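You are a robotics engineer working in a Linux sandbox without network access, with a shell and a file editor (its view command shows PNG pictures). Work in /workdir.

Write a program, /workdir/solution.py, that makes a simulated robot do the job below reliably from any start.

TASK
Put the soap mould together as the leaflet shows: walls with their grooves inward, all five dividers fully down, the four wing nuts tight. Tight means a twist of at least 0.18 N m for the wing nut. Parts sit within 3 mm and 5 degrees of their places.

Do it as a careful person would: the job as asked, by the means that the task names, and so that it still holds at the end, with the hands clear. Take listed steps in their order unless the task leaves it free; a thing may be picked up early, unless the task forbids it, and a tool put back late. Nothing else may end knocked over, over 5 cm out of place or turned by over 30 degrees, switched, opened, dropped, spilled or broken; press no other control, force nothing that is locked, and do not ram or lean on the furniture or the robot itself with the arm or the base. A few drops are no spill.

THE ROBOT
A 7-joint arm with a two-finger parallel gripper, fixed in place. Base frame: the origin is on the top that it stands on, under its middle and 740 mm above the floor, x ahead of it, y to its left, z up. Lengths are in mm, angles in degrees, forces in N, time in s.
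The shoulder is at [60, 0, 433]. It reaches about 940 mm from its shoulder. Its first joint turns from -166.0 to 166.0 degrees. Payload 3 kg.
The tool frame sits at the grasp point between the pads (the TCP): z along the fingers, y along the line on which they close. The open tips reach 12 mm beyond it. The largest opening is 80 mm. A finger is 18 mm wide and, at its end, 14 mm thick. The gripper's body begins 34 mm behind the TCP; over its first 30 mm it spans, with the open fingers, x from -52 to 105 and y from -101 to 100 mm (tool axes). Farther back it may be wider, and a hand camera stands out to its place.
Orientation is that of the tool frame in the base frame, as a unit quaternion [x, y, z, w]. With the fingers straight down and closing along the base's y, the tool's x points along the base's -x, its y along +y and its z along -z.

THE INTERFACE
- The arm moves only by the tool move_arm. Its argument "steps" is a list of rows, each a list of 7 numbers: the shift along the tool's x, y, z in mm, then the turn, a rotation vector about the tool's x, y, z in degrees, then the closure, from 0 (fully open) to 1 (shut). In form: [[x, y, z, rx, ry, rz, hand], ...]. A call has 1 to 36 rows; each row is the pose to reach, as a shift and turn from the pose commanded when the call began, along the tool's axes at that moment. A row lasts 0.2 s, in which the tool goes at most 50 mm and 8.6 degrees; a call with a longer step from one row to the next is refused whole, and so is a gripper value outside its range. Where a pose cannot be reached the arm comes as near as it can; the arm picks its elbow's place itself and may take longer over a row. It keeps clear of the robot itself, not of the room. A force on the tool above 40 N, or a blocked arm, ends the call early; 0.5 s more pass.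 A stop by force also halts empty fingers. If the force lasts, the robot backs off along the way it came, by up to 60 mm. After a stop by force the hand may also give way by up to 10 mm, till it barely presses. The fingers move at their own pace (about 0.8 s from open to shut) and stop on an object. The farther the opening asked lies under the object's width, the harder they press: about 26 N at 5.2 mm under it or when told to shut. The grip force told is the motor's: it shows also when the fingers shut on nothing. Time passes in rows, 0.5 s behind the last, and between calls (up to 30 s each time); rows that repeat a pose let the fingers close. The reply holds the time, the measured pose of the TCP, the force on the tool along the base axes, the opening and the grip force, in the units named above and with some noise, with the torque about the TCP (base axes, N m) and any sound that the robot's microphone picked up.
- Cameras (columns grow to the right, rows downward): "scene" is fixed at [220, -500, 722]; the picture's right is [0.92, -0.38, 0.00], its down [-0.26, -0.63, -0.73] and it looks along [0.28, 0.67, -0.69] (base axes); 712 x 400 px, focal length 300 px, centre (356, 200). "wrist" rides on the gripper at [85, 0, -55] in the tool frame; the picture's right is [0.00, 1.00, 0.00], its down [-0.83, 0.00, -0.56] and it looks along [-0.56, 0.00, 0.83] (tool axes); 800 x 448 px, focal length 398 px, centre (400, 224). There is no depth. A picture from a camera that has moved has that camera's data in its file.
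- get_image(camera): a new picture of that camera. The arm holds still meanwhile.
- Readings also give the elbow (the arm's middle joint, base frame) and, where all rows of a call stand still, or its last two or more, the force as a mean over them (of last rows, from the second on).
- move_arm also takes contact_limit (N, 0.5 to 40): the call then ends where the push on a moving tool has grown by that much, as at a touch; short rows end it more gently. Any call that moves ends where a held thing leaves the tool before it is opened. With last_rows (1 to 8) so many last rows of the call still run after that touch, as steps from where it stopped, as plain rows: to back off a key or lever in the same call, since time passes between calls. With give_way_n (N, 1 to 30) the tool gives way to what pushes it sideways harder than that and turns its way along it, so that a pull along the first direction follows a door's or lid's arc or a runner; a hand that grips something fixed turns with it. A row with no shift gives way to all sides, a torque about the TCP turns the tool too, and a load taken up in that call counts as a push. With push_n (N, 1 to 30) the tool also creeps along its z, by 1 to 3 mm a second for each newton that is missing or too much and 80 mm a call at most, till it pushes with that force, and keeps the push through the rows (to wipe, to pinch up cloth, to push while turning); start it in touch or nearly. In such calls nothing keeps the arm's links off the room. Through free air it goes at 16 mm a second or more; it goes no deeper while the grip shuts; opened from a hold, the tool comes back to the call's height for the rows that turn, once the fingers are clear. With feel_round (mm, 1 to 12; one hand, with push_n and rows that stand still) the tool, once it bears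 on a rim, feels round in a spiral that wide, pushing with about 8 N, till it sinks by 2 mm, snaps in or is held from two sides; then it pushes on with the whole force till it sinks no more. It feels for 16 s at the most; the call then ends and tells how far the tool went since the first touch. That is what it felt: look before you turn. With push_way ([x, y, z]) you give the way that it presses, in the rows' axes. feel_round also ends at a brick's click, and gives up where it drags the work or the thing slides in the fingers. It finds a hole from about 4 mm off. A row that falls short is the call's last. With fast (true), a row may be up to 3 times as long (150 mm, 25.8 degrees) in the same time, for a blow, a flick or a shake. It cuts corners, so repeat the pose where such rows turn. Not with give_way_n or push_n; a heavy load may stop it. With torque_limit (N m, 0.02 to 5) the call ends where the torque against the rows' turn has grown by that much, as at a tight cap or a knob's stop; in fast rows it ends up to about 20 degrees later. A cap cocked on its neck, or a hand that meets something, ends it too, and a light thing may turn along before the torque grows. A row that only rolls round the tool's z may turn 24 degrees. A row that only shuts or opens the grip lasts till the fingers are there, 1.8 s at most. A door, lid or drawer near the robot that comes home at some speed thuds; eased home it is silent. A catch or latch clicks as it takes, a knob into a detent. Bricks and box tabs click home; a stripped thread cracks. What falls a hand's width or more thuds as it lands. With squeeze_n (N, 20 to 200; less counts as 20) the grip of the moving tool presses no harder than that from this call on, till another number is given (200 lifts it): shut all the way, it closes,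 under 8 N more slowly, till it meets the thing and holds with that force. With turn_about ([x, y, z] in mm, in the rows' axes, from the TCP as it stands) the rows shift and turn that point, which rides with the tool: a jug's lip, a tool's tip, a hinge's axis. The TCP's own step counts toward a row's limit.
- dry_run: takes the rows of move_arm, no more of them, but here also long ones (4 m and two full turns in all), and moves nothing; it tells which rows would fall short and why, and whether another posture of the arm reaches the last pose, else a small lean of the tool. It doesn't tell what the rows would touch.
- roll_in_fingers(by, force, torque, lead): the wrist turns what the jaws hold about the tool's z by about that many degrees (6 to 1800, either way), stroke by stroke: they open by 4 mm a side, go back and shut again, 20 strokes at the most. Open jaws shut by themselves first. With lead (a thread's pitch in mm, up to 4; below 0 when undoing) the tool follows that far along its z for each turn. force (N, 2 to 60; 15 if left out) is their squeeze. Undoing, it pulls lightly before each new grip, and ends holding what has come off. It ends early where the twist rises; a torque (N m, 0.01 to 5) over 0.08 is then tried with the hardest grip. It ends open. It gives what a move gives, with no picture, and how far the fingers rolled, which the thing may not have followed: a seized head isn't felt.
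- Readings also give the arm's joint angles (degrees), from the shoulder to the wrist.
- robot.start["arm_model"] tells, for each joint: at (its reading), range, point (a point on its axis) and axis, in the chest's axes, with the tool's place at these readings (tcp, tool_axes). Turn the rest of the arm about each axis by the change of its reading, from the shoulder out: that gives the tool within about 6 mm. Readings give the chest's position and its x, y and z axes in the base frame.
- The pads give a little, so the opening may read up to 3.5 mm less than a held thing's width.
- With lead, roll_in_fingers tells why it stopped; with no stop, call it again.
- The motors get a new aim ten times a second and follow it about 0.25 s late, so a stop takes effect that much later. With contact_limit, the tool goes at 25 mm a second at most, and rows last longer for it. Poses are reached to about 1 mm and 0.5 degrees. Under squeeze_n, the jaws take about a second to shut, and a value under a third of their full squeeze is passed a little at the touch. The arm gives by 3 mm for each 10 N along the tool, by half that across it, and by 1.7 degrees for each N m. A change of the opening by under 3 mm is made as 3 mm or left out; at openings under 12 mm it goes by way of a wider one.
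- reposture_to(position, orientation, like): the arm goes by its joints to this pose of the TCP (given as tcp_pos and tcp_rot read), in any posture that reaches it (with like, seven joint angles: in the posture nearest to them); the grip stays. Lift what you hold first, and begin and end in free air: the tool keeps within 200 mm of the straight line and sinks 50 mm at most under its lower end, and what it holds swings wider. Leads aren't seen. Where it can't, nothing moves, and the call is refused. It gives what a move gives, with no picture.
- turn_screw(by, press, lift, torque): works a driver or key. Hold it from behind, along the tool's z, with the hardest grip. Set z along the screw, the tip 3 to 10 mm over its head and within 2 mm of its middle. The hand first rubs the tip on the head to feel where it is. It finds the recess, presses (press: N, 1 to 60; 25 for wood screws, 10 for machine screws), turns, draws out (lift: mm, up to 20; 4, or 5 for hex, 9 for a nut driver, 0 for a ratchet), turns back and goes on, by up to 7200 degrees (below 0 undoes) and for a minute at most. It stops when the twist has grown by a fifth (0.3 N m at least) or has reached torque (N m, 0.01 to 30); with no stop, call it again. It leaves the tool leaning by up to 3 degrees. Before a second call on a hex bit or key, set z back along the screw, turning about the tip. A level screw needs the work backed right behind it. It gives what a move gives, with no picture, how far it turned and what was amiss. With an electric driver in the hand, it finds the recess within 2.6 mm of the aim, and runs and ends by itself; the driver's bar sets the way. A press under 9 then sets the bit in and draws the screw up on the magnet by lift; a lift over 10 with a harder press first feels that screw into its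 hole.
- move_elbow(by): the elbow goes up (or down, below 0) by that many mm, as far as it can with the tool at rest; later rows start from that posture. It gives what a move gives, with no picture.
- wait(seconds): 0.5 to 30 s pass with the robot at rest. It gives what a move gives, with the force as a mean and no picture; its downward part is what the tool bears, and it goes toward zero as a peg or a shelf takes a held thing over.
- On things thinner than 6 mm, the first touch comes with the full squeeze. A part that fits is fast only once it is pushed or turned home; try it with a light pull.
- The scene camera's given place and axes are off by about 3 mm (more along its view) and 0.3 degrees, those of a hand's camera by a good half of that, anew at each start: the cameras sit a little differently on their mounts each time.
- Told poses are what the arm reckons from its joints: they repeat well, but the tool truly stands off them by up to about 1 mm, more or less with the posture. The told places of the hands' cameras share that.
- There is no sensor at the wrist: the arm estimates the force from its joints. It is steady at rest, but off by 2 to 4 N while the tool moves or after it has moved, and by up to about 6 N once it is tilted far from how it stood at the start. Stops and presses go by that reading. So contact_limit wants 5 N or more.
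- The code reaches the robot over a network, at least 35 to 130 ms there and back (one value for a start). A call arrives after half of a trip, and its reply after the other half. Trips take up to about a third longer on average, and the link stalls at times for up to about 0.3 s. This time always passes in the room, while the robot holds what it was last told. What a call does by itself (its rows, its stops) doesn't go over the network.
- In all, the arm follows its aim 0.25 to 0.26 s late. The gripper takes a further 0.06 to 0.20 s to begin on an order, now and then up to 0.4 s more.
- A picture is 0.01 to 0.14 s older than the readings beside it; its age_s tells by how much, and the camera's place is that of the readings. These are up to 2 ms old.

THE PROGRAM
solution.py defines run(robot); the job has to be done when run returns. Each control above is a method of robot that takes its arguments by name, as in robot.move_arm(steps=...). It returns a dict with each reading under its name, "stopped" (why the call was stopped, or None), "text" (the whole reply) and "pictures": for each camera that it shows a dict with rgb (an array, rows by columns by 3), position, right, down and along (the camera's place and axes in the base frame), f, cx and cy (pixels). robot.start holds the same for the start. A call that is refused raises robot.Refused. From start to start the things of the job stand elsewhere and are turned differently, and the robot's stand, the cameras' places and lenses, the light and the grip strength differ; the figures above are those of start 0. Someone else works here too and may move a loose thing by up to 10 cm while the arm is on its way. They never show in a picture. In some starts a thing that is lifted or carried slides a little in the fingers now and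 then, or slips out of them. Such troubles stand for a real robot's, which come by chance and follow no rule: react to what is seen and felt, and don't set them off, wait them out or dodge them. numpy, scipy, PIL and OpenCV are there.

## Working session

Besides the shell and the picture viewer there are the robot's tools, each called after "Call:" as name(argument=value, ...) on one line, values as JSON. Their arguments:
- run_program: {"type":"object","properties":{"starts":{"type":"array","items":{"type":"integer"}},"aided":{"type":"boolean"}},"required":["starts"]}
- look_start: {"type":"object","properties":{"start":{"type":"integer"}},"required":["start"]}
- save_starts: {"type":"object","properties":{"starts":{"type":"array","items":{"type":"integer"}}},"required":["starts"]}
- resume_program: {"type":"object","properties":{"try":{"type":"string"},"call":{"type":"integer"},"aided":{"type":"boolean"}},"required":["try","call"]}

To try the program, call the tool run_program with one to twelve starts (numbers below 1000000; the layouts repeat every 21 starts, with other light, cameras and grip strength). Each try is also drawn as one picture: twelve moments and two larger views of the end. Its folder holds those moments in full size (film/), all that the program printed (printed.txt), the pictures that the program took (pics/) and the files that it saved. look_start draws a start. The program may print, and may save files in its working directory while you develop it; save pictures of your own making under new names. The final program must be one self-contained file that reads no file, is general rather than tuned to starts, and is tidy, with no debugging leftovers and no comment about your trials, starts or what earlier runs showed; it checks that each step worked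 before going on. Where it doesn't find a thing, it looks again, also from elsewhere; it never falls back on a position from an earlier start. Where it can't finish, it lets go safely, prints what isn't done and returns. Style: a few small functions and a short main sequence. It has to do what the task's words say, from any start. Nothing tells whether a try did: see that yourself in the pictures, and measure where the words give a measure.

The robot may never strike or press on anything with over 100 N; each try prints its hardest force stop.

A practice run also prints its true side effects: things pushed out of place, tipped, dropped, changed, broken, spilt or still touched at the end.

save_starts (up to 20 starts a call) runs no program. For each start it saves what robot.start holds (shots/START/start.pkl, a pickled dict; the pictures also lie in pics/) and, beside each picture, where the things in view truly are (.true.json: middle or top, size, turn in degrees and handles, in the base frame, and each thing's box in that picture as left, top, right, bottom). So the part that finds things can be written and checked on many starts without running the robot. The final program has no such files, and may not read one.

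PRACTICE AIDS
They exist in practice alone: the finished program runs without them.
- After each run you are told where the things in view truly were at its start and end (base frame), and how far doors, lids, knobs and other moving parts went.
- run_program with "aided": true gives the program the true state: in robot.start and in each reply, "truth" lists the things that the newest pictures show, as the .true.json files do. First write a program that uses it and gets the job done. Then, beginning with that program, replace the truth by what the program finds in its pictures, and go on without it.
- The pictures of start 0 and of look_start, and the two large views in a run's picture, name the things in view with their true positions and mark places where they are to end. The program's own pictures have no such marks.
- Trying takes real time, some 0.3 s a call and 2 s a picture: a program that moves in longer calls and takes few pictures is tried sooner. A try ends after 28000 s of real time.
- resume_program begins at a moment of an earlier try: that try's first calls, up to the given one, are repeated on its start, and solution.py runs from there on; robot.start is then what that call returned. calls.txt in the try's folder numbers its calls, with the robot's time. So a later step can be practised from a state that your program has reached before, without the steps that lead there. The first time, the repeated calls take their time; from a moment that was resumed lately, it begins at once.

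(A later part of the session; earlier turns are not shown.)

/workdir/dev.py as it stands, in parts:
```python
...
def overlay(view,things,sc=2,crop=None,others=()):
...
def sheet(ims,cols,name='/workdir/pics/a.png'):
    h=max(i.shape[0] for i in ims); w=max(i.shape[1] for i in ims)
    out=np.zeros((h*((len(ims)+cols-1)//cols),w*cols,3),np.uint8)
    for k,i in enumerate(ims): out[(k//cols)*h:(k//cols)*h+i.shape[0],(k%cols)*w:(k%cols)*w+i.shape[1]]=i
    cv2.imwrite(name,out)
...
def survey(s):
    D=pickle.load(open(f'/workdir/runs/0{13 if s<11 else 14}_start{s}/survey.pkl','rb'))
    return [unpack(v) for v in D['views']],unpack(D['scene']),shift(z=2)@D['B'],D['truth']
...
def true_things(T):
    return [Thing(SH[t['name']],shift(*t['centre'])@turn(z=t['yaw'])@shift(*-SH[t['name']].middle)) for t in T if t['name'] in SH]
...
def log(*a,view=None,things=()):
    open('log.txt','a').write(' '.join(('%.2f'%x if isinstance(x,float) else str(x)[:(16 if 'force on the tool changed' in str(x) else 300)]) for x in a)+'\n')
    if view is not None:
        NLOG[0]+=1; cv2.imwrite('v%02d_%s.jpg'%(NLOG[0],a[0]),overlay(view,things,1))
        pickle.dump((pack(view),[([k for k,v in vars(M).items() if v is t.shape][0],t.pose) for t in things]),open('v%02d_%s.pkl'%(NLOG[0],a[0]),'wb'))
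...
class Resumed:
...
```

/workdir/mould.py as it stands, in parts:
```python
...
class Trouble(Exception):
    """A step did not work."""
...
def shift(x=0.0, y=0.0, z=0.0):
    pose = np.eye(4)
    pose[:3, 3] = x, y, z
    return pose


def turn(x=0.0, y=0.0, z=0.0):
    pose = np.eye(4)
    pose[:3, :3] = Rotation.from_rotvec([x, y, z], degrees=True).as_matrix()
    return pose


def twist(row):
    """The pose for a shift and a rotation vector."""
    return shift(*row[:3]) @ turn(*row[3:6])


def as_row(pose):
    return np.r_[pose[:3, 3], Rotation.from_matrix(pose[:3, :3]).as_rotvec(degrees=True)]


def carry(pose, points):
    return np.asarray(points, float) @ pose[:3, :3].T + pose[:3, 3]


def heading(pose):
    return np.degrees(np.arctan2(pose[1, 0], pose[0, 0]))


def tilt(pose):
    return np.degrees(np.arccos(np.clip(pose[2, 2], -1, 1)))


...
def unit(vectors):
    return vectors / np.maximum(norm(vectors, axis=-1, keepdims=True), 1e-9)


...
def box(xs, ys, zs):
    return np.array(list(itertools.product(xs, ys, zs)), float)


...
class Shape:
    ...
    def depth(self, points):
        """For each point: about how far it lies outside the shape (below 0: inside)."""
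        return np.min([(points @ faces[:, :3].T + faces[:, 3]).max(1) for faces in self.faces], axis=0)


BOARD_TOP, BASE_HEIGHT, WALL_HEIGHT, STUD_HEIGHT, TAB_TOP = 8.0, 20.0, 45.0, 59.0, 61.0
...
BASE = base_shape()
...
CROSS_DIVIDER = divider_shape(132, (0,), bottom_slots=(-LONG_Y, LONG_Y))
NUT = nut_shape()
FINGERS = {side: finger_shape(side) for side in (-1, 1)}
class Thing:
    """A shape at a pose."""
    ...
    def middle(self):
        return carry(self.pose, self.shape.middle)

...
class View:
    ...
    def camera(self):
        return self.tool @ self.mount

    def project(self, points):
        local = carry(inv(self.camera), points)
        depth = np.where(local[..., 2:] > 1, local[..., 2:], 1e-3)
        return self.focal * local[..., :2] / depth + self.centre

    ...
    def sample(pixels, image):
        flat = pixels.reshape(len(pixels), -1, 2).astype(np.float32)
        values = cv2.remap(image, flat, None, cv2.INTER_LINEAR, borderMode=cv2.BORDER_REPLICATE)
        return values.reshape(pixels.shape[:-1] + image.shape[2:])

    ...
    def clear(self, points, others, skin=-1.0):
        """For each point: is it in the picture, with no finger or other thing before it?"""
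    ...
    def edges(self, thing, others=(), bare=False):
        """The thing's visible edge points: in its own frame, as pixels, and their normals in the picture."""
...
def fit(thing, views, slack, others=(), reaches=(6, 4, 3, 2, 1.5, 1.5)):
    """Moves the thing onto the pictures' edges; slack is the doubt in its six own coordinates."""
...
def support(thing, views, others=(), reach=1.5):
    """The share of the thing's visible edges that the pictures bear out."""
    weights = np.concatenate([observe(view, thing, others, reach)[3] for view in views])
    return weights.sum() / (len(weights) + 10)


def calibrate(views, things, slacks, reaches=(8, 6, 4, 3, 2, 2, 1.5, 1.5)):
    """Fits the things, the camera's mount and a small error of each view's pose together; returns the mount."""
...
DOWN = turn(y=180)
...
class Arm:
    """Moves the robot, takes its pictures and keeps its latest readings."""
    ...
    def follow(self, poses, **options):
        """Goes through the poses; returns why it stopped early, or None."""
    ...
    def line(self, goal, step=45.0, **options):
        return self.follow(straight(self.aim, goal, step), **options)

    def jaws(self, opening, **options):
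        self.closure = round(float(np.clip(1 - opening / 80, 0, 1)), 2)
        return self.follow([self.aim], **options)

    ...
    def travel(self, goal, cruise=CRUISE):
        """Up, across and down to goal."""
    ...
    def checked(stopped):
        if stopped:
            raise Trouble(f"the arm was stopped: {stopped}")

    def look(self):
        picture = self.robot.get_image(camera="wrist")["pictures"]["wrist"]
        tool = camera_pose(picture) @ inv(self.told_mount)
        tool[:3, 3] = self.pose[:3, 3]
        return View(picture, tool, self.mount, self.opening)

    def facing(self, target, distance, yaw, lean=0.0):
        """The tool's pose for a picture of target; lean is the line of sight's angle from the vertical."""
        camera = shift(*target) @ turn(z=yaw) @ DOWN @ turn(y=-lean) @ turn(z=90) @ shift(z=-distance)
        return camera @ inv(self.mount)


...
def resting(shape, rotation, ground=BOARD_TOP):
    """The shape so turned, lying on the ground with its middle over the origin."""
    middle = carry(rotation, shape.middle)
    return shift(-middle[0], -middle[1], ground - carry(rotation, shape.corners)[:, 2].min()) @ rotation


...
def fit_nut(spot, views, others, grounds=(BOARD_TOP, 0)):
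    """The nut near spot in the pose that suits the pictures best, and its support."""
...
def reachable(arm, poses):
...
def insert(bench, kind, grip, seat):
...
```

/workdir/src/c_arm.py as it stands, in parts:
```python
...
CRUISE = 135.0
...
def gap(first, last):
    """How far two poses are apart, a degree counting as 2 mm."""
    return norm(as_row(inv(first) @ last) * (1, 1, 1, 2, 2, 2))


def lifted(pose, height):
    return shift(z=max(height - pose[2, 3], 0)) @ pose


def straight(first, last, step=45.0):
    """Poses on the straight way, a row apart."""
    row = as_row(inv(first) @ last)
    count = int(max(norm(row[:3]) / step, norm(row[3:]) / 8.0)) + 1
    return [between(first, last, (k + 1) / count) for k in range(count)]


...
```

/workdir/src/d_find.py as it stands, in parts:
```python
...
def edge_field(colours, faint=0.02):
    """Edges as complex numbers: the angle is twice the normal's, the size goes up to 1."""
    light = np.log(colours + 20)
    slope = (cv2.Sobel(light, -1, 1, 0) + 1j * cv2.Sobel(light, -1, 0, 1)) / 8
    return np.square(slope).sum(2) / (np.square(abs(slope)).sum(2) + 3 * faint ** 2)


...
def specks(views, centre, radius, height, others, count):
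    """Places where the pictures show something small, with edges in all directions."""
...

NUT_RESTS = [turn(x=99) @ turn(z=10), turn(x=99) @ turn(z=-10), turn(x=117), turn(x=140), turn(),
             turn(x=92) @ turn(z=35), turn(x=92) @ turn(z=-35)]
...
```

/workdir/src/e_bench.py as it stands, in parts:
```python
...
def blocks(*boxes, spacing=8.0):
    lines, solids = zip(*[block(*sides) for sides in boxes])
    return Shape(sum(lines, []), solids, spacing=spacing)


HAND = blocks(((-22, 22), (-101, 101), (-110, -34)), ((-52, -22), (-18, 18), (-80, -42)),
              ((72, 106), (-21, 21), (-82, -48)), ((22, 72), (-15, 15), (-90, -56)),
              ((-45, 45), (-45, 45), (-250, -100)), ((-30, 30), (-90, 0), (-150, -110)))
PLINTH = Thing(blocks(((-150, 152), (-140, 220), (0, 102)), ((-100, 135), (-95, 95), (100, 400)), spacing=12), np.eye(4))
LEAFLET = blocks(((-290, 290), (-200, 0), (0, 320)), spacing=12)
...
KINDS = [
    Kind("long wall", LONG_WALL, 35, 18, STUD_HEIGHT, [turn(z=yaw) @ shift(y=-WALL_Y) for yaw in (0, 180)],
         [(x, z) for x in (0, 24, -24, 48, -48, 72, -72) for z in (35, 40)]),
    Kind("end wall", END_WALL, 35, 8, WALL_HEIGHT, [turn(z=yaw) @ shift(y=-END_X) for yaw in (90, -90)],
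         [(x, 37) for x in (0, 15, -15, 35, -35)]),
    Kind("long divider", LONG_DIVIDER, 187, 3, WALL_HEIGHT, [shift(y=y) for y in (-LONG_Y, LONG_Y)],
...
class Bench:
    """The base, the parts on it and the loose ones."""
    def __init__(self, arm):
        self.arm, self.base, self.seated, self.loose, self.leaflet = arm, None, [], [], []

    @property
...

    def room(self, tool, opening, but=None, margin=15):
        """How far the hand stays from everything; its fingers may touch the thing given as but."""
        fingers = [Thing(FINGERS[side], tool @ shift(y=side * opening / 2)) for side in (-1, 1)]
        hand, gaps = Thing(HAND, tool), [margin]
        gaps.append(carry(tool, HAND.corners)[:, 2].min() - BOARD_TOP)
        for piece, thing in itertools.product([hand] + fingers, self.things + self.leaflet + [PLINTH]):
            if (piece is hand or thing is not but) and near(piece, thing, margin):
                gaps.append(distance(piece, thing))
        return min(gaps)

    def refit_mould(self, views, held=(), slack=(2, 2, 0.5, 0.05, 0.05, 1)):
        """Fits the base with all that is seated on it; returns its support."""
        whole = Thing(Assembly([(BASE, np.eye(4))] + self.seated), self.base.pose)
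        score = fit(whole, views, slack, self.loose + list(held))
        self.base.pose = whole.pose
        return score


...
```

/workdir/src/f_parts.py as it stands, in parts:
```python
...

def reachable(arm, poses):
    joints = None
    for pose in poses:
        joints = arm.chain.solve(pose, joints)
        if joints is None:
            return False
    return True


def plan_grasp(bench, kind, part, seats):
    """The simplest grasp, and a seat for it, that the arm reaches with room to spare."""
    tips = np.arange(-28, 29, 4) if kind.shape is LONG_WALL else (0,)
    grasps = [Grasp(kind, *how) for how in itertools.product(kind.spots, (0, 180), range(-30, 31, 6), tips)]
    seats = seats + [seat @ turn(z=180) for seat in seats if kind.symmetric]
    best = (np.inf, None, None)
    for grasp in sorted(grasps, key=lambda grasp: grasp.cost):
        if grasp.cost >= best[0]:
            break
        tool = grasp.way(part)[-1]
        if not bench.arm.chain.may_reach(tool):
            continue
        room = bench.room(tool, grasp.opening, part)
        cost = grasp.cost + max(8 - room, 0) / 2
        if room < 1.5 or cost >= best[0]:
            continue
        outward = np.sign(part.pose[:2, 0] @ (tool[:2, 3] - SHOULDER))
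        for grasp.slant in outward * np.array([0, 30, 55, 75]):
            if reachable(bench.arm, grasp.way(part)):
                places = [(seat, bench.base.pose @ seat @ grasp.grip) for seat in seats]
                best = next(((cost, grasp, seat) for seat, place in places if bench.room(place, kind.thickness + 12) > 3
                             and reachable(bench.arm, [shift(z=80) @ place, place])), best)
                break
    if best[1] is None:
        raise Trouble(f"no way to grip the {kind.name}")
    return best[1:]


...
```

```bash
cd /workdir && python3 - <<'EOF'
p='src/e_bench.py'; s=open(p).read()
s=s.replace("""((-52, -22), (-18, 18), (-80, -42)),
              ((72, 106), (-21, 21), (-82, -48)), ((22, 72), (-15, 15), (-90, -56)),""","""((-52, -22), (-18, 18), (-80, -37)),
              ((72, 95), (-21, 21), (-82, -48)), ((22, 106), (-21, 21), (-90, -62)),""")
s=s.replace("""PLINTH =""","""JAWS = {side: blocks(((-9, 9), (0, side * 14), (-12, 12)), ((-10, 10), (side * 8, side * 20), (-24, -12)),
                     ((-11, 11), (side * 8, side * 26), (-34, -24)), spacing=3) for side in (-1, 1)}
PLINTH =""")
s=s.replace("fingers = [Thing(FINGERS[side], tool","fingers = [Thing(JAWS[side], tool")
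open(p,'w').write(s)
EOF
cat > src/g_nuts.py <<'EOF'


# ---------------------------------------------------------------- wing nuts

WING_TIPS = np.array([0.0, 0.0, 11.5])
WING_SPAN = 32.0


def tip_depth(tool):
    """How far the fingertips reach under the TCP."""
    return 12 * abs(tool[2, 2]) + 9 * abs(tool[2, 0])


def over_nut(point, ground, rotation):
    """The tool's pose, so turned, with its fingertips just off the ground and point well on its pads."""
    tool = shift(point[0], point[1], ground + 0.8 + tip_depth(rotation)) @ rotation
    level = unit(rotation[:3, 0] * (1, 1, 0))
    tools = [shift(*level * offset) @ tool for offset in np.arange(-12, 12.1, 0.5)]
    inside = np.array([carry(inv(tool), point) for tool in tools])
    return tools[np.argmax(np.minimum(9 - abs(inside[:, 0]), 12 - inside[:, 2]) - 0.1 * abs(inside[:, 0]))]


def touch_down(arm, goal, gap=0.7):
    """Lowers the tool to where it touches, near goal, and lifts it off again; returns its pose."""
    arm.checked(arm.line(shift(z=10) @ goal, contact_limit=8))
    arm.line(shift(z=-4) @ goal, step=3, contact_limit=5)
    height = arm.pose[2, 3] - goal[2, 3] + gap
    for _ in range(4):
        arm.checked(arm.follow([shift(z=height + 2.3) @ goal, shift(z=height) @ goal]))
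        if abs(arm.pose[2, 3] - goal[2, 3] - height) < 0.4:
            break
    return height
EOF
cat > solution.py <<'EOF'
import sys; sys.path.insert(0,'/workdir')
from dev import *
def run(robot):
    a=Arm(Resumed(robot,11)); a.mount=a.mount@twist([.73,-.38,0,.02,-.13,.21]); b=Bench(a); b.base=Thing(BASE,shift(500.3,195.3,28)); b.seated=[(k.shape,s) for k in KINDS for s in k.seats][:7]
    a.jaws(46); p=np.array([608,354,13.]); views=[]
    for yw in (-90,0,180): a.travel(a.facing(p,190,yw,15)); views.append(a.look())
    nut,sc=fit_nut(p,views,b.things); log('nut',sc,nut.middle,tilt(nut.pose),heading(nut.pose),nut.pose[2,0],view=views[0],things=[nut])
    best=None
    for flip,lean in itertools.product((0,180),range(-34,48,3)):
        R=turn(z=heading(nut.pose)+90+flip)@DOWN@turn(y=lean); tool=over_nut(carry(nut.pose,WING_TIPS),8,R); grip=inv(nut.pose)@tool
        if b.room(tool,46)>1.5 and reachable(a,[shift(z=110)@tool,tool]):
            rest=tilt(inv(grip)@DOWN if 0 else grip@DOWN)-(47 if lean<0 or grip[2,0]>0 else 37)
            if best is None or rest<best[0]: best=rest,tool,grip,flip,lean
    log('plan',best[0],best[3],best[4],best[2][:3]); rest,tool,grip=best[:3]
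    a.travel(shift(z=110)@tool); a.line(shift(z=25)@tool); v=a.look(); old=nut.pose; sc=fit(nut,[v]+views,(2,2,2,5,5,5),b.things); log('again',sc,as_row(inv(old)@nut.pose),view=v,things=[nut])
    h=touch_down(a,tool); log('touch',h,as_row(inv(tool)@a.pose)); a.jaws(0); log('closed',a.opening,a.force)
    grip=inv(nut.pose)@a.pose
    a.line(shift(z=60)@a.aim); v=a.look(); held=Thing(NUT,v.tool@inv(grip)); old=held.pose; sc=fit(held,[v],(.5,3,3,20,3,3)); log('held',sc,a.opening,as_row(inv(old)@held.pose),view=v,things=[held])
    best=None
    for x,yaw,rho in itertools.product((40,100,150),range(0,360,30),range(0,45,4)):
        P=b.base.pose@shift(x,190,-28)@turn(z=yaw)@resting(NUT,turn(x=rho*np.sign(nut.pose[2,1])),9.5); t=P@grip
        if (best is None or rho<best[0]) and t[2,3]-tip_depth(t)>9 and b.room(t,46)>1.5 and reachable(a,[shift(z=110)@t,t]): best=rho,t,x,yaw
    log('place',best[0],best[2:],180-tilt(best[1])); t=best[1]
    a.travel(shift(z=110)@t); a.line(shift(z=10)@t); log('st',a.line(t,step=3,contact_limit=5),as_row(inv(t)@a.pose)); v=a.look(); log('before',view=v,things=[Thing(NUT,v.tool@inv(grip))])
    a.jaws(46); v=a.look(); log('after',view=v,things=[Thing(NUT,v.tool@inv(grip))]); a.line(shift(z=110)@t)
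    pickle.dump(t@inv(grip),open('nut.pkl','wb'))
EOF
```

```text
(no output)
```

Call:
resume_program(try="017_start11", call=164)

```text
start 11: the program crashed; ended at 292 s after 27 calls; force stops 0; side effects: none; picture: runs/023_start11/film.png
truly, at the start (base frame, mm): long wall middle [825.0, 225.0, 31.0], turned -90.0 degrees; end wall middle [245.0, 163.0, 31.0], turned -180.0 degrees; long wall middle [770.0, 225.0, 31.0], turned -90.0 degrees; end wall middle [245.0, 115.0, 31.0], turned -180.0 degrees; long divider middle [718.0, 225.0, 39.0], turned -90.0 degrees; long divider middle [673.0, 225.0, 39.0], turned -90.0 degrees; cross divider middle [245.0, 211.0, 39.0], turned 180.0 degrees; cross divider middle [245.0, 256.0, 39.0], turned -180.0 degrees; cross divider middle [245.0, 301.0, 39.0], turned -180.0 degrees; wing nut middle [422.0, 358.0, 14.0], turned -96.0 degrees; wing nut middle [479.0, 379.0, 14.0], turned 109.0 degrees; wing nut middle [608.0, 354.0, 13.0], turned 1.0 degrees; wing nut middle [298.0, 402.0, 13.0], turned -123.0 degrees; soap mould board middle [500.0, 250.0, 10.0], turned -180.0 degrees; mould base middle [500.0, 195.0, 48.0], turned 180.0 degrees; leaflet middle [542.0, -54.0, 133.0], turned -174.0 degrees
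truly, at the end (base frame, mm): long wall middle [501.0, 268.0, 51.0], turned -180.0 degrees; end wall middle [600.0, 196.0, 51.0], turned 90.0 degrees; long wall middle [501.0, 124.0, 51.0], turned 0.0 degrees; end wall middle [402.0, 196.0, 51.0], turned -90.0 degrees; long divider middle [501.0, 218.0, 59.0], turned 0.0 degrees; long divider middle [501.0, 175.0, 59.0], turned 0.0 degrees; cross divider middle [501.0, 196.0, 59.0], turned 90.0 degrees; cross divider middle [245.0, 256.0, 39.0], turned 180.0 degrees; cross divider middle [245.0, 301.0, 39.0], turned 180.0 degrees; wing nut middle [422.0, 359.0, 14.0], turned -96.0 degrees; wing nut middle [479.0, 378.0, 14.0], turned 109.0 degrees; wing nut middle [604.0, 342.0, 14.0], turned 26.0 degrees; wing nut middle [298.0, 402.0, 13.0], turned -123.0 degrees; soap mould board middle [500.0, 250.0, 10.0], turned 180.0 degrees; mould base middle [500.0, 195.0, 48.0], turned -180.0 degrees; leaflet middle [542.0, -54.0, 133.0], turned -174.0 degrees
Traceback (most recent call last):
  File "solution.py", line 23, in run
    log('place',best[0],best[2:],180-tilt(best[1])); t=best[1]
                ~~~~^^^
TypeError: 'NoneType' object is not subscriptable
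```

```bash
cd /workdir/runs/023_start11 && cat log.txt; python3 -c "
import sys; sys.path.insert(0,'/workdir')
from dev import *
sheet([cv2.imread(f) for f in sorted(glob.glob('v*.jpg'))],2)"
```

```text
elbow [ 16.   41.6  16.  110.4 -60.3  21.8 -98.1] [  31.45   39.71    0.01  112.8   -42.27   14.65 -108.84] [312.0, 96.2, 616.9] [286.12 138.5  623.61]
  now [  26.4   39.9    5.   112.   -48.7   16.7 -104.8] [295.0, 125.0, 623.0] 0.59
nut 0.29 [607.38 354.84   6.4 ] 109.39 2.69 -0.12
plan 49.41 180 23 [[-0.05  0.99  0.11 -2.17]
 [ 0.06  0.11 -0.99 15.13]
 [-1.   -0.04 -0.06  0.83]]
again 0.24 [-0.08 -0.03  0.21 -6.08 -0.04  0.67]
touch -0.16 [ 0.46 -1.23  0.59  0.23  0.1  -0.16]
closed 0.00 [-0.7  0.4 -1.2]
held 0.10 0.00 [ 0.01  0.64  0.77  6.07 -0.06 -0.03]
```

View /workdir/pics/a.png

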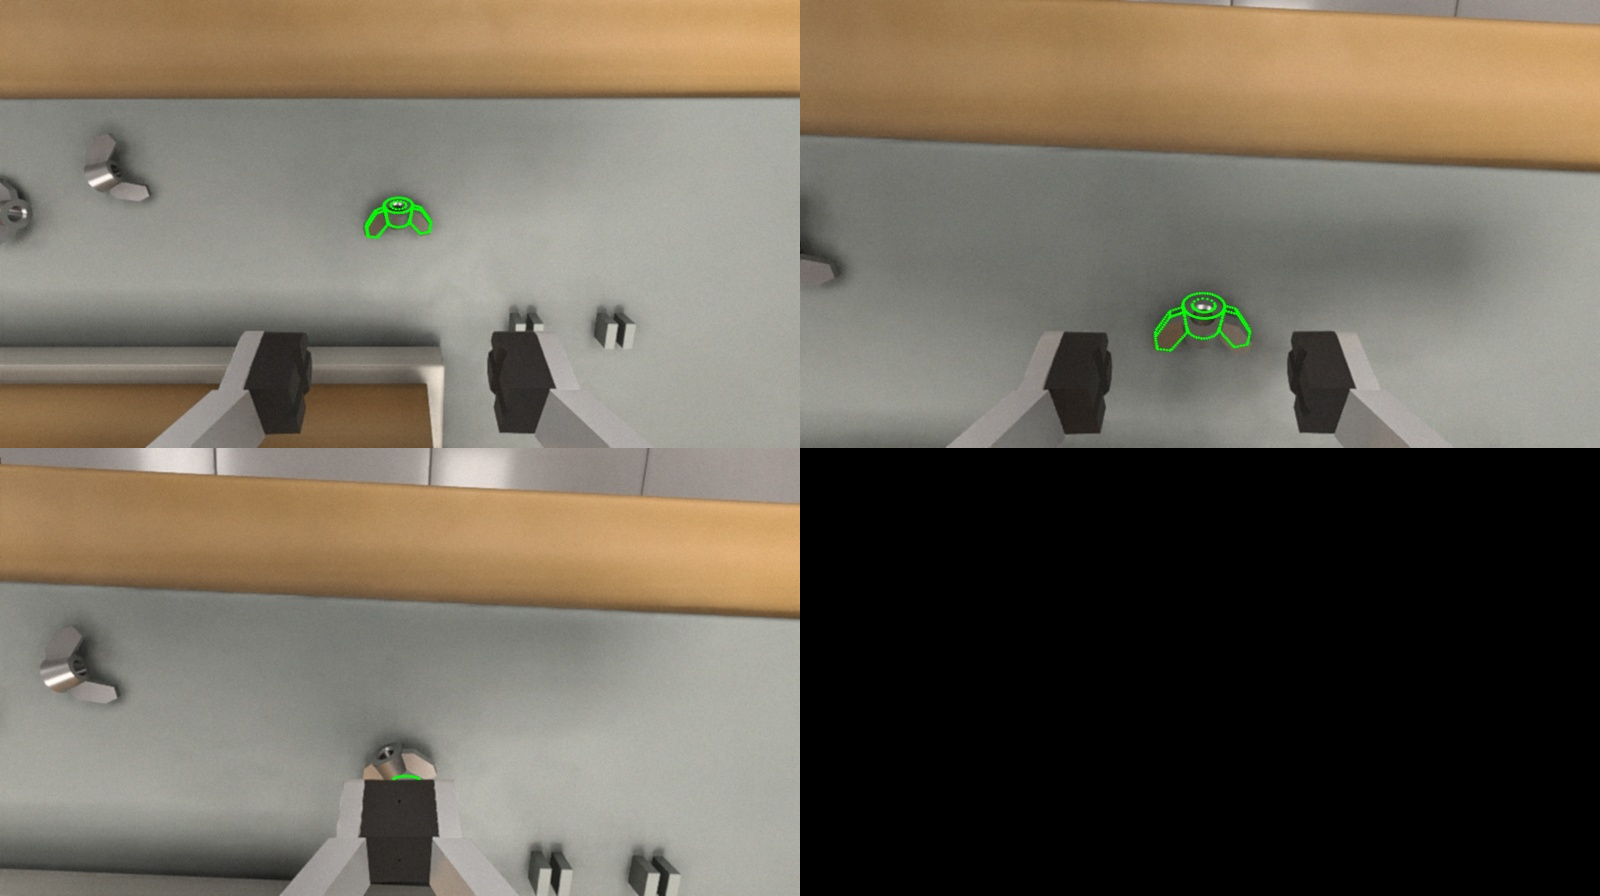

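```bash
cd /workdir && cat > t22.py <<'EOF'
from dev import *
tot=[]
for s in map(int,sys.argv[1:]):
    V,S,B,T=survey(s); b=Thing(BASE,B.copy()); calibrate(V,[b],[(5,5,.3,.05,.05,2)])
    O=true_things(T)+[b]; out=[]
    for x in T:
        if x['name']=='wing nut':
            p=np.array(x['centre'],float); t0=time.time(); n,sup=fit_nut(p*(1,1,0)+(1,-1,13),V[1:],O)
            bad=norm(n.middle-p)>2.2 or abs(tilt(n.pose)-x['tilt'])>8
            out.append('%s%.2f d%s t%d/%d r%d'%('**' if bad else '',sup,(n.middle-p).round().astype(int),tilt(n.pose),x['tilt'],np.degrees(np.arcsin(n.pose[2,0]))))
    print(s,'%.1fs'%(time.time()-t0),' | '.join(out))
EOF
python3 t22.py 11 0 3 6 7 9 18
```

```text
11 1.4s 0.53 d[0 0 0] t99/99 r-1 | 0.59 d[0 0 0] t96/99 r1 | 0.55 d[0 0 0] t113/117 r0 | 0.50 d[0 0 0] t125/125 r6
0 1.3s 0.59 d[-1  0  0] t96/99 r0 | 0.47 d[-1  0  0] t116/117 r0 | 0.42 d[ 0 -1  0] t116/117 r0 | **0.33 d[-6  3 -6] t143/142 r-3
3 1.5s 0.62 d[-1 -1 -1] t99/99 r0 | 0.56 d[0 0 0] t93/93 r-16 | 0.50 d[-2 -1  1] t114/117 r-1 | 0.63 d[-1 -1  0] t120/117 r1
6 1.4s 0.67 d[0 1 0] t98/99 r-11 | 0.64 d[0 1 0] t99/99 r0 | 0.60 d[0 1 0] t117/117 r0 | 0.60 d[0 0 1] t116/117 r0
7 1.4s 0.58 d[0 1 0] t100/99 r0 | 0.55 d[0 1 0] t98/99 r0 | **0.35 d[-1  2 -2] t141/142 r10 | 0.55 d[0 1 0] t116/117 r0
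9 1.8s 0.61 d[0 1 0] t92/91 r-18 | 0.64 d[0 1 0] t101/99 r0 | 0.53 d[0 0 1] t116/117 r0 | 0.55 d[0 1 1] t116/117 r-1
18 1.4s 0.43 d[-1  0 -2] t120/119 r-13 | 0.46 d[ 0  0 -1] t98/99 r0 | 0.57 d[0 0 0] t115/117 r-2 | 0.43 d[1 0 0] t116/119 r-2
```

```bash
cd /workdir && python3 - <<'EOF'
p='src/d_find.py'; s=open(p).read()
s=s[:s.index("NUT_RESTS =")]+'''NUT_RESTS = [turn(x=tilted) @ turn(y=0, z=rolled) for tilted, rolled in
             ((0, 0), (99, 0), (117, 0), (94, 17), (94, -17), (142, 0), (142, 30), (142, -30), (178, 0))]


def fit_nut(spot, views, others, grounds=(BOARD_TOP, 0)):
    """The nut near spot in the pose that suits the pictures best, and its support."""
    views = [view for view in views if view.clear(np.array([spot]), others)[0]]
    views = sorted(views, key=lambda view: norm(view.camera[:3, 3] - spot))[:4]
    if not views:
        return None, 0.0
    scales = [view.focal / norm(view.camera[:3, 3] - spot) for view in views]
    steps = np.arange(-6, 6.1, 1.2)
    offsets = box(steps, steps, grounds)
    fields = [ndimage.gaussian_filter(edge_field(view.rgb, 0.03), 0.8 * scale) * scale for view, scale in zip(views, scales)]
    fields = [np.dstack([field.real, field.imag]).astype(np.float32) for field in fields]
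    guesses = []
    for rest, yaw in itertools.product(NUT_RESTS, range(0, 360, 12)):
        pose, scores = shift(*spot[:2]) @ turn(z=yaw) @ resting(NUT, rest, 0), 0
        for view, field in zip(views, fields):
            points, _, normals = (values[::2] for values in view.edges(Thing(NUT, pose), bare=True))
            found = view.sample(view.project(carry(pose, points) + offsets[:, None]), field) @ (1, 1j)
            scores = scores + (found * np.square(normals @ (1, -1j))).real.mean(1)
        guesses += [(scores[at].max(), shift(*offsets[at][scores[at].argmax()]) @ pose)
                    for at in (offsets[:, 2] == ground for ground in grounds)]
    nuts = [Thing(NUT, pose) for _, pose in sorted(guesses, key=lambda guess: -guess[0])[:16]]
    reaches = np.maximum(np.mean(scales) * np.array([2.5, 2, 1.5, 1, 1, 0, 0]), 1.5)
    scores = [fit(nut, views, (3, 3, 3, 15, 15, 15), others, reaches) for nut in nuts]
    return nuts[np.argmax(scores)], max(scores)
'''
s=s.replace("turn(y=0, z=rolled)","turn(z=rolled)")
open(p,'w').write(s)
EOF
cat > t23.py <<'EOF'
from dev import *
ims=[]
for s in (0,7,14,19,16):
    V,S,B,T=survey(s); b=Thing(BASE,B.copy()); calibrate(V,[b],[(5,5,.3,.05,.05,2)])
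    O=true_things(T)+[b]
    for x in T:
        if x['name']=='wing nut' and x['tilt']>135:
            p=np.array(x['centre'],float); t0=time.time(); n,sup=fit_nut(p,V[1:],O)
            c=carry(n.pose,NUT.corners)
            print(s,'%.1fs %.2f'%(time.time()-t0,sup),(n.middle-p).round(1),'tilt %.0f'%tilt(n.pose),'roll %.0f'%np.degrees(np.arcsin(n.pose[2,0])),'low',c[:,2].min().round(1),'tips',carry(inv(B)@n.pose,[(16,0,11),(-16,0,11),(0,0,0)]).round().tolist())
            vs=sorted([v for v in V if v.clear(p[None],O)[0]],key=lambda v:norm(v.camera[:3,3]-p))[:3]
            for v in vs:
                ims+=[overlay(v,[n],4,240)]; px=v.project(n.middle)
                ims+=[cv2.resize(cv2.getRectSubPix(v.rgb.astype(np.uint8)[...,::-1].copy(),(60,60),tuple(map(float,px))),(240,240),interpolation=cv2.INTER_CUBIC)]
            while len(ims)%6: ims.append(ims[0]*0)
sheet(ims,6)
EOF
python3 t23.py
```

```text
0 2.0s 0.47 [-0.7  0.1  0. ] tilt 142 roll -19 low 0.2 tips [[-219.0, 220.0, -23.0], [-190.0, 210.0, -13.0], [-209.0, 211.0, -9.0]]
7 2.0s 0.52 [0.  0.7 0.2] tilt 142 roll 18 low 0.6 tips [[24.0, 199.0, -13.0], [37.0, 226.0, -23.0], [37.0, 213.0, -9.0]]
14 1.9s 0.49 [-0.5 -1.   1.6] tilt 133 roll 28 low 0.4 tips [[-111.0, 200.0, -9.0], [-94.0, 223.0, -24.0], [-94.0, 210.0, -9.0]]
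19 2.0s 0.51 [ 0.2  0.5 -0.8] tilt 141 roll 18 low -0.4 tips [[-9.0, 200.0, -14.0], [-7.0, 230.0, -24.0], [-2.0, 217.0, -10.0]]
16 2.3s 0.54 [ 0.9  0.2 -1. ] tilt 141 roll -19 low -0.7 tips [[101.0, 229.0, -24.0], [109.0, 199.0, -14.0], [99.0, 215.0, -10.0]]
```

View /workdir/pics/a.png

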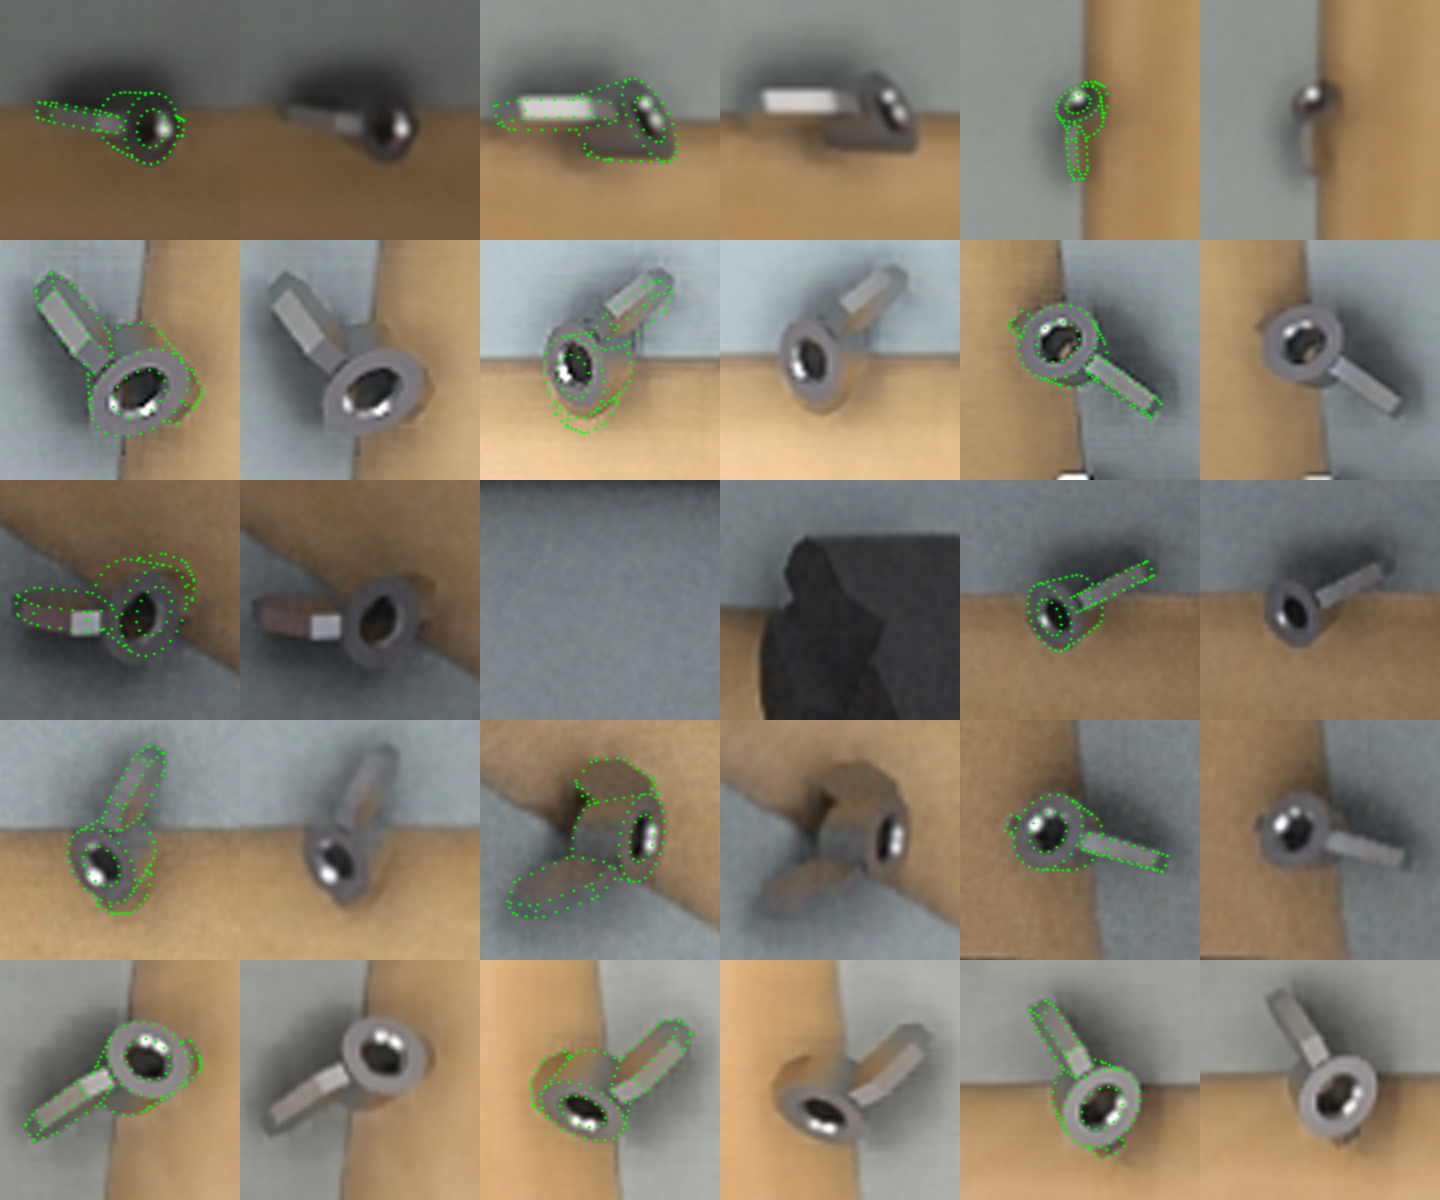

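```bash
cd /workdir && python3 - <<'EOF'
p='src/d_find.py'; s=open(p).read()
s=s.replace("(142, 0), (142, 30), (142, -30)","(142, 0), (142, 31), (142, -31)")
open(p,'w').write(s)
p='src/e_bench.py'; s=open(p).read()
s=s.replace("""        self.arm, self.base, self.seated, self.loose, self.leaflet = arm, None, [], [], []
""","""        self.arm, self.base, self.board, self.seated, self.loose, self.leaflet = arm, None, None, [], [], []
""")
s=s.replace("def room(self, tool, opening, but=None, margin=15):","def room(self, tool, opening, but=None, also=(), margin=15):")
s=s.replace("self.things + self.leaflet + [PLINTH]):","[*self.things, *self.leaflet, *also, PLINTH]):")
s=s.replace("""    def refit_mould(""","""    def look_round(self, target, distance, count, but=None):
        \"\"\"Pictures of target from different sides.\"\"\"
        arm, views, others = self.arm, [], [thing for thing in self.things if thing is not but]
        poses = [arm.facing(target, distance, yaw, lean) for yaw in range(0, 360, 30) for lean in (5, 20, 35)]
        while poses and len(views) < count:
            def merit(pose):
                eye = (pose @ arm.mount)[:3, 3]
                apart = min([0.7 * distance] + [norm(eye - view.camera[:3, 3]) for view in views])
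                return 300 * apart / distance - gap(arm.aim, pose) / 10 + eye[2] / distance * 100
            pose = poses.pop(int(np.argmax([merit(pose) for pose in poses])))
            line = np.linspace(target + (0, 0, 3), (pose @ arm.mount)[:3, 3], 60)
            hidden = any(thing.shape.depth(carry(inv(thing.pose), line)).min() < 2 for thing in others)
            if (distance > 300 or not hidden) and self.room(pose, 80) > 12 and reachable(arm, [lifted(pose, CRUISE), pose]):
                arm.travel(pose)
                views.append(arm.look())
        return views

    def refit_mould(""")
open(p,'w').write(s)
p='src/f_parts.py'; s=open(p).read()
old=s[s.index("def reachable("):s.index("def plan_grasp(")]
s=s.replace(old,""); open(p,'w').write(s)
open('src/c_arm.py','a').write("\n\n"+old.rstrip()+"\n")
p='src/g_nuts.py'; s=open(p).read()
s=s[:s.index("def touch_down")]+'''def touch_down(arm, goal, gap=0.7):
    """Lowers the tool onto what lies near goal's height, and lifts it off by gap."""
    arm.checked(arm.line(shift(z=12) @ goal, contact_limit=8))
    arm.line(shift(z=-4) @ goal, step=3, contact_limit=5)
    height = arm.pose[2, 3] - goal[2, 3] + gap
    for attempt in range(5):
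        arm.checked(arm.follow([shift(z=height + 2 + attempt / 3) @ goal, shift(z=height) @ goal]))
        if abs(arm.pose[2, 3] - goal[2, 3] - height) < 0.4:
            break
    log("touch", height, as_row(inv(goal) @ arm.pose))


def can_go(bench, tool, opening, but=None, also=()):
    return bench.room(tool, opening, but, also) > 1.5 and reachable(bench.arm, [shift(z=115) @ tool, tool])


def look_at_nut(bench, nut):
    """Measures the nut from close by; returns the pictures."""
    others = [thing for thing in bench.things if thing is not nut]
    views = bench.look_round(nut.middle, 220, 3, nut)
    spots = specks(views, nut.middle, 40, nut.middle[2], others, 1)
    found, score = fit_nut(spots[0][0], views, others) if spots else (None, 0)
    log("nut", score, found and (found.middle - nut.middle, tilt(found.pose), found.pose[2, 0]), view=views[-1], things=[found or nut])
    if score < 0.4:
        raise Trouble("a wing nut is not where it was")
    nut.pose = found.pose
    return views


def upright_pinch(bench, nut, also=()):
    """The tool's pose that takes a standing nut by its wing tips, or None."""
    tools = [shift(*carry(nut.pose, (0, 0, 15.5))) @ turn(z=heading(nut.pose) + yaw) @ DOWN for yaw in (90, -90)]
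    tools.sort(key=lambda tool: -bench.room(tool, 44, nut, also))
    return next((tool for tool in tools if tilt(nut.pose) < 12 and can_go(bench, tool, 44, nut, also)), None)


def lying_pinches(nut):
    """Tool poses on a nut, the best first: by the wing tips and leaning over them, else in any way."""
    ground = BOARD_TOP if nut.middle[2] > 9 else 0.0
    if abs(nut.pose[2, 0]) < 0.14 and tilt(nut.pose) > 12:
        ways = [turn(z=heading(nut.pose) + yaw) @ DOWN @ turn(y=lean) for yaw in (90, -90) for lean in range(-34, 48, 3)]
        for way in sorted(ways, key=lambda way: max(least_tilt(inv(nut.pose) @ way), 12) + tilt(way @ DOWN) / 20):
            yield over_nut(carry(nut.pose, WING_TIPS), ground, way), True
    for lean, yaw in itertools.product((0, 15, -15), (0, 180, 25, 205, -25, 155, 50, 230, -50, 130, 90, -90)):
        yield over_nut(carry(nut.pose, (0, 0, 6)), ground, turn(z=heading(nut.pose) + yaw) @ DOWN @ turn(y=lean)), False


def least_tilt(grip):
    """How near to upright a nut so held can come on the board, before the hand touches it."""
    return tilt(grip @ DOWN) - (47 if grip[2, 0] < 0 else 37)


def plan_set_down(bench, nut, grip, by_tips):
    """The nut's pose on a free spot: near enough to upright to stand up, else with its wings outward."""
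    spots = [carry(bench.board, (x, y, 0)) for y in (185, 155) for x in sorted(range(-210, 211, 30), key=abs)]
    spots = [spot for spot in spots if all(norm((spot - other.middle)[:2]) > 65 for other in bench.loose if other.shape is NUT)]
    outward, side = heading(bench.board) + 90, np.sign(nut.pose[2, 1])
    finished = [Thing(kind.shape, bench.base.pose @ seat) for kind in KINDS for seat in kind.seats]
    tilts = [angle for angle in range(0, 37, 4) if by_tips and angle > least_tilt(grip) - 4]
    for angle, yaw, spot in itertools.product(tilts, (90, -90, 60, 120, -60, -120, 30, 150, -30, -150, 0, 180), spots):
        place = shift(*spot[:2]) @ turn(z=outward + yaw)
        pose = place @ resting(NUT, turn(x=side * angle), BOARD_TOP + 1.5)
        tool = pose @ grip
        if tool[2, 3] - tip_depth(tool) > BOARD_TOP + 1 and can_go(bench, tool, 46):
            if upright_pinch(bench, Thing(NUT, place @ shift(z=BOARD_TOP)), finished) is not None:
                return pose
    rotation = turn(z=-np.degrees(np.arctan2(nut.pose[1, 2], nut.pose[0, 2]))) @ shift(*-nut.pose[:3, 3]) @ nut.pose
    rotations = [turn(y=-angle) @ rotation for angle in (tilt(nut.pose) - 99, 20, 0) if by_tips or not angle]
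    for rotation, yaw, spot in itertools.product(rotations, (0, 30, -30, 60, -60, 90, -90, 120, -120, 180), spots):
        pose = shift(*spot[:2]) @ turn(z=outward + yaw) @ resting(NUT, rotation, BOARD_TOP + 1.5)
        pose = shift(z=max(BOARD_TOP + 1.5 + tip_depth(pose @ grip) - (pose @ grip)[2, 3], 0)) @ pose
        if can_go(bench, pose @ grip, 46):
            return pose
    raise Trouble("no free spot for a wing nut")


def pinch(bench, nut, tool, views, on_ground):
    """Takes the nut up with the tool at that pose; returns the tool's pose on the nut."""
    arm, before = bench.arm, nut.pose
    arm.jaws(44)
    arm.travel(shift(z=115) @ tool)
    arm.checked(arm.line(shift(z=45) @ tool))
    view = arm.look()
    score = fit(nut, [view], (1.5, 1.5, 1.5, 1, 1, 1), bench.things)
    log("again", score, as_row(inv(before) @ nut.pose), view=view, things=[nut])
    if score < 0.35:
        raise Trouble("a wing nut is not where it was")
    tool = shift(*(nut.middle - carry(before, NUT.middle))[:2]) @ tool
    if on_ground:
        touch_down(arm, tool)
    else:
        arm.checked(arm.line(tool, contact_limit=8))
    arm.jaws(0)
    grip = inv(nut.pose) @ arm.pose
    arm.checked(arm.follow(straight(arm.aim, shift(z=15) @ tool, 5) + straight(shift(z=15) @ tool, shift(z=115) @ tool)))
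    log("pinched", arm.opening)
    if arm.opening < 2:
        raise Trouble("the fingers missed a wing nut")
    bench.loose.remove(nut)
    return grip


def held_nut(arm, grip):
    """The tool's pose on the nut in the fingers, from a new picture; also its support and the picture."""
    view = arm.look()
    guesses = [Thing(NUT, view.tool @ inv(grip) @ shift(*WING_TIPS) @ turn(x=angle) @ shift(*-WING_TIPS))
               for angle in (0, 15, -15, 35, -35)]
    scores = [fit(guess, [view], (2, 3, 3, 15, 5, 5), reaches=(10, 8, 6, 4, 3, 2, 2)) for guess in guesses]
    held = guesses[int(np.argmax(scores + np.array([0.03, 0, 0, 0, 0])))]
    log("held nut", np.array(scores), as_row(grip @ inv(view.tool) @ held.pose), view=view, things=[held])
    return inv(held.pose) @ view.tool, max(scores), view


def turn_up(bench, nut, views):
    """Takes a nut and sets it down on a free spot, standing if the hand can lean far enough."""
    arm = bench.arm
    tool, by_tips = next((way for way in lying_pinches(nut) if can_go(bench, way[0], 44, nut)), (None, False))
    if tool is None:
        raise Trouble("no way to grip a wing nut")
    log("pick", by_tips, tilt(tool @ DOWN), least_tilt(inv(nut.pose) @ tool))
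    grip = pinch(bench, nut, tool, views, True)
    seen, score, _ = held_nut(arm, grip)
    by_tips = by_tips and arm.opening > WING_SPAN - 3
    nut.pose = plan_set_down(bench, nut, grip, by_tips)
    tool = nut.pose @ grip
    log("set down", tilt(nut.pose), tilt(tool @ DOWN), carry(inv(bench.board), nut.middle))
    arm.travel(shift(z=115) @ tool)
    arm.checked(arm.line(shift(z=12) @ tool, contact_limit=8))
    arm.line(tool, step=3, contact_limit=5)
    arm.jaws(46)
    bench.loose.append(nut)
    arm.checked(arm.line(shift(z=115) @ tool))
'''
open(p,'w').write(s)
EOF
cat > solution.py <<'EOF'
import sys; sys.path.insert(0,'/workdir')
from dev import *
def run(robot):
    a=Arm(Resumed(robot,11)); a.mount=a.mount@twist([.73,-.38,0,.02,-.13,.21]); b=Bench(a); b.base=Thing(BASE,shift(500.3,195.3,28)); b.board=b.base.pose@shift(z=-20); b.seated=[(k.shape,s) for k in KINDS for s in k.seats][:7]
    b.leaflet=[Thing(LEAFLET,b.board@shift(0,-148,-8)@turn(x=29.5))]
    b.loose=[Thing(NUT,shift(*p)@resting(NUT,turn(x=99))) for p in ((422,359,0),(479,378,0),(608,354,0),(298,402,0))]+[Thing(CROSS_DIVIDER,shift(245,y,8)) for y in (256,301)]
    for nut in b.loose[:4]:
        for k in range(4):
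            try:
                views=look_at_nut(b,nut)
                if upright_pinch(b,nut) is not None: break
                turn_up(b,nut,views)
            except Trouble as e: log('TROUBLE',e); break
    pickle.dump([n.pose for n in b.loose if n.shape is NUT],open('nuts.pkl','wb'))
EOF
```

```text
(no output)
```

Call:
resume_program(try="017_start11", call=164)

```text
start 11: the program ran to its end; ended at 321 s after 35 calls; force stops 0; side effects: none; picture: runs/024_start11/film.png
truly, at the start (base frame, mm): long wall middle [825.0, 225.0, 31.0], turned -90.0 degrees; end wall middle [245.0, 163.0, 31.0], turned -180.0 degrees; long wall middle [770.0, 225.0, 31.0], turned -90.0 degrees; end wall middle [245.0, 115.0, 31.0], turned -180.0 degrees; long divider middle [718.0, 225.0, 39.0], turned -90.0 degrees; long divider middle [673.0, 225.0, 39.0], turned -90.0 degrees; cross divider middle [245.0, 211.0, 39.0], turned 180.0 degrees; cross divider middle [245.0, 256.0, 39.0], turned -180.0 degrees; cross divider middle [245.0, 301.0, 39.0], turned -180.0 degrees; wing nut middle [422.0, 358.0, 14.0], turned -96.0 degrees; wing nut middle [479.0, 379.0, 14.0], turned 109.0 degrees; wing nut middle [608.0, 354.0, 13.0], turned 1.0 degrees; wing nut middle [298.0, 402.0, 13.0], turned -123.0 degrees; soap mould board middle [500.0, 250.0, 10.0], turned -180.0 degrees; mould base middle [500.0, 195.0, 48.0], turned 180.0 degrees; leaflet middle [542.0, -54.0, 133.0], turned -174.0 degrees
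truly, at the end (base frame, mm): cross divider middle [245.0, 256.0, 39.0], turned 180.0 degrees; cross divider middle [245.0, 301.0, 39.0], turned 180.0 degrees; wing nut middle [298.0, 402.0, 13.0], turned -123.0 degrees; soap mould board middle [500.0, 250.0, 10.0], turned 180.0 degrees
```

```bash
cd /workdir/runs/024_start11 && grep -v "elbow\|  now" log.txt
```

```text
nut 0.36 (array([ 1.87, -2.44, -5.42]), np.float64(99.63169925920333), np.float64(0.250597207005198))
TROUBLE a wing nut is not where it was
nut 0.38 (array([-0.3 ,  3.37, -6.28]), np.float64(92.83012500029061), np.float64(0.45953425099408934))
TROUBLE a wing nut is not where it was
nut 0.38 (array([ 0.74, -0.33, -1.93]), np.float64(115.7394459093997), np.float64(-0.08860235689032436))
TROUBLE a wing nut is not where it was
nut 0.34 (array([ 0.02,  1.2 , -3.4 ]), np.float64(124.71114785052374), np.float64(0.1328120180910368))
TROUBLE a wing nut is not where it was
```

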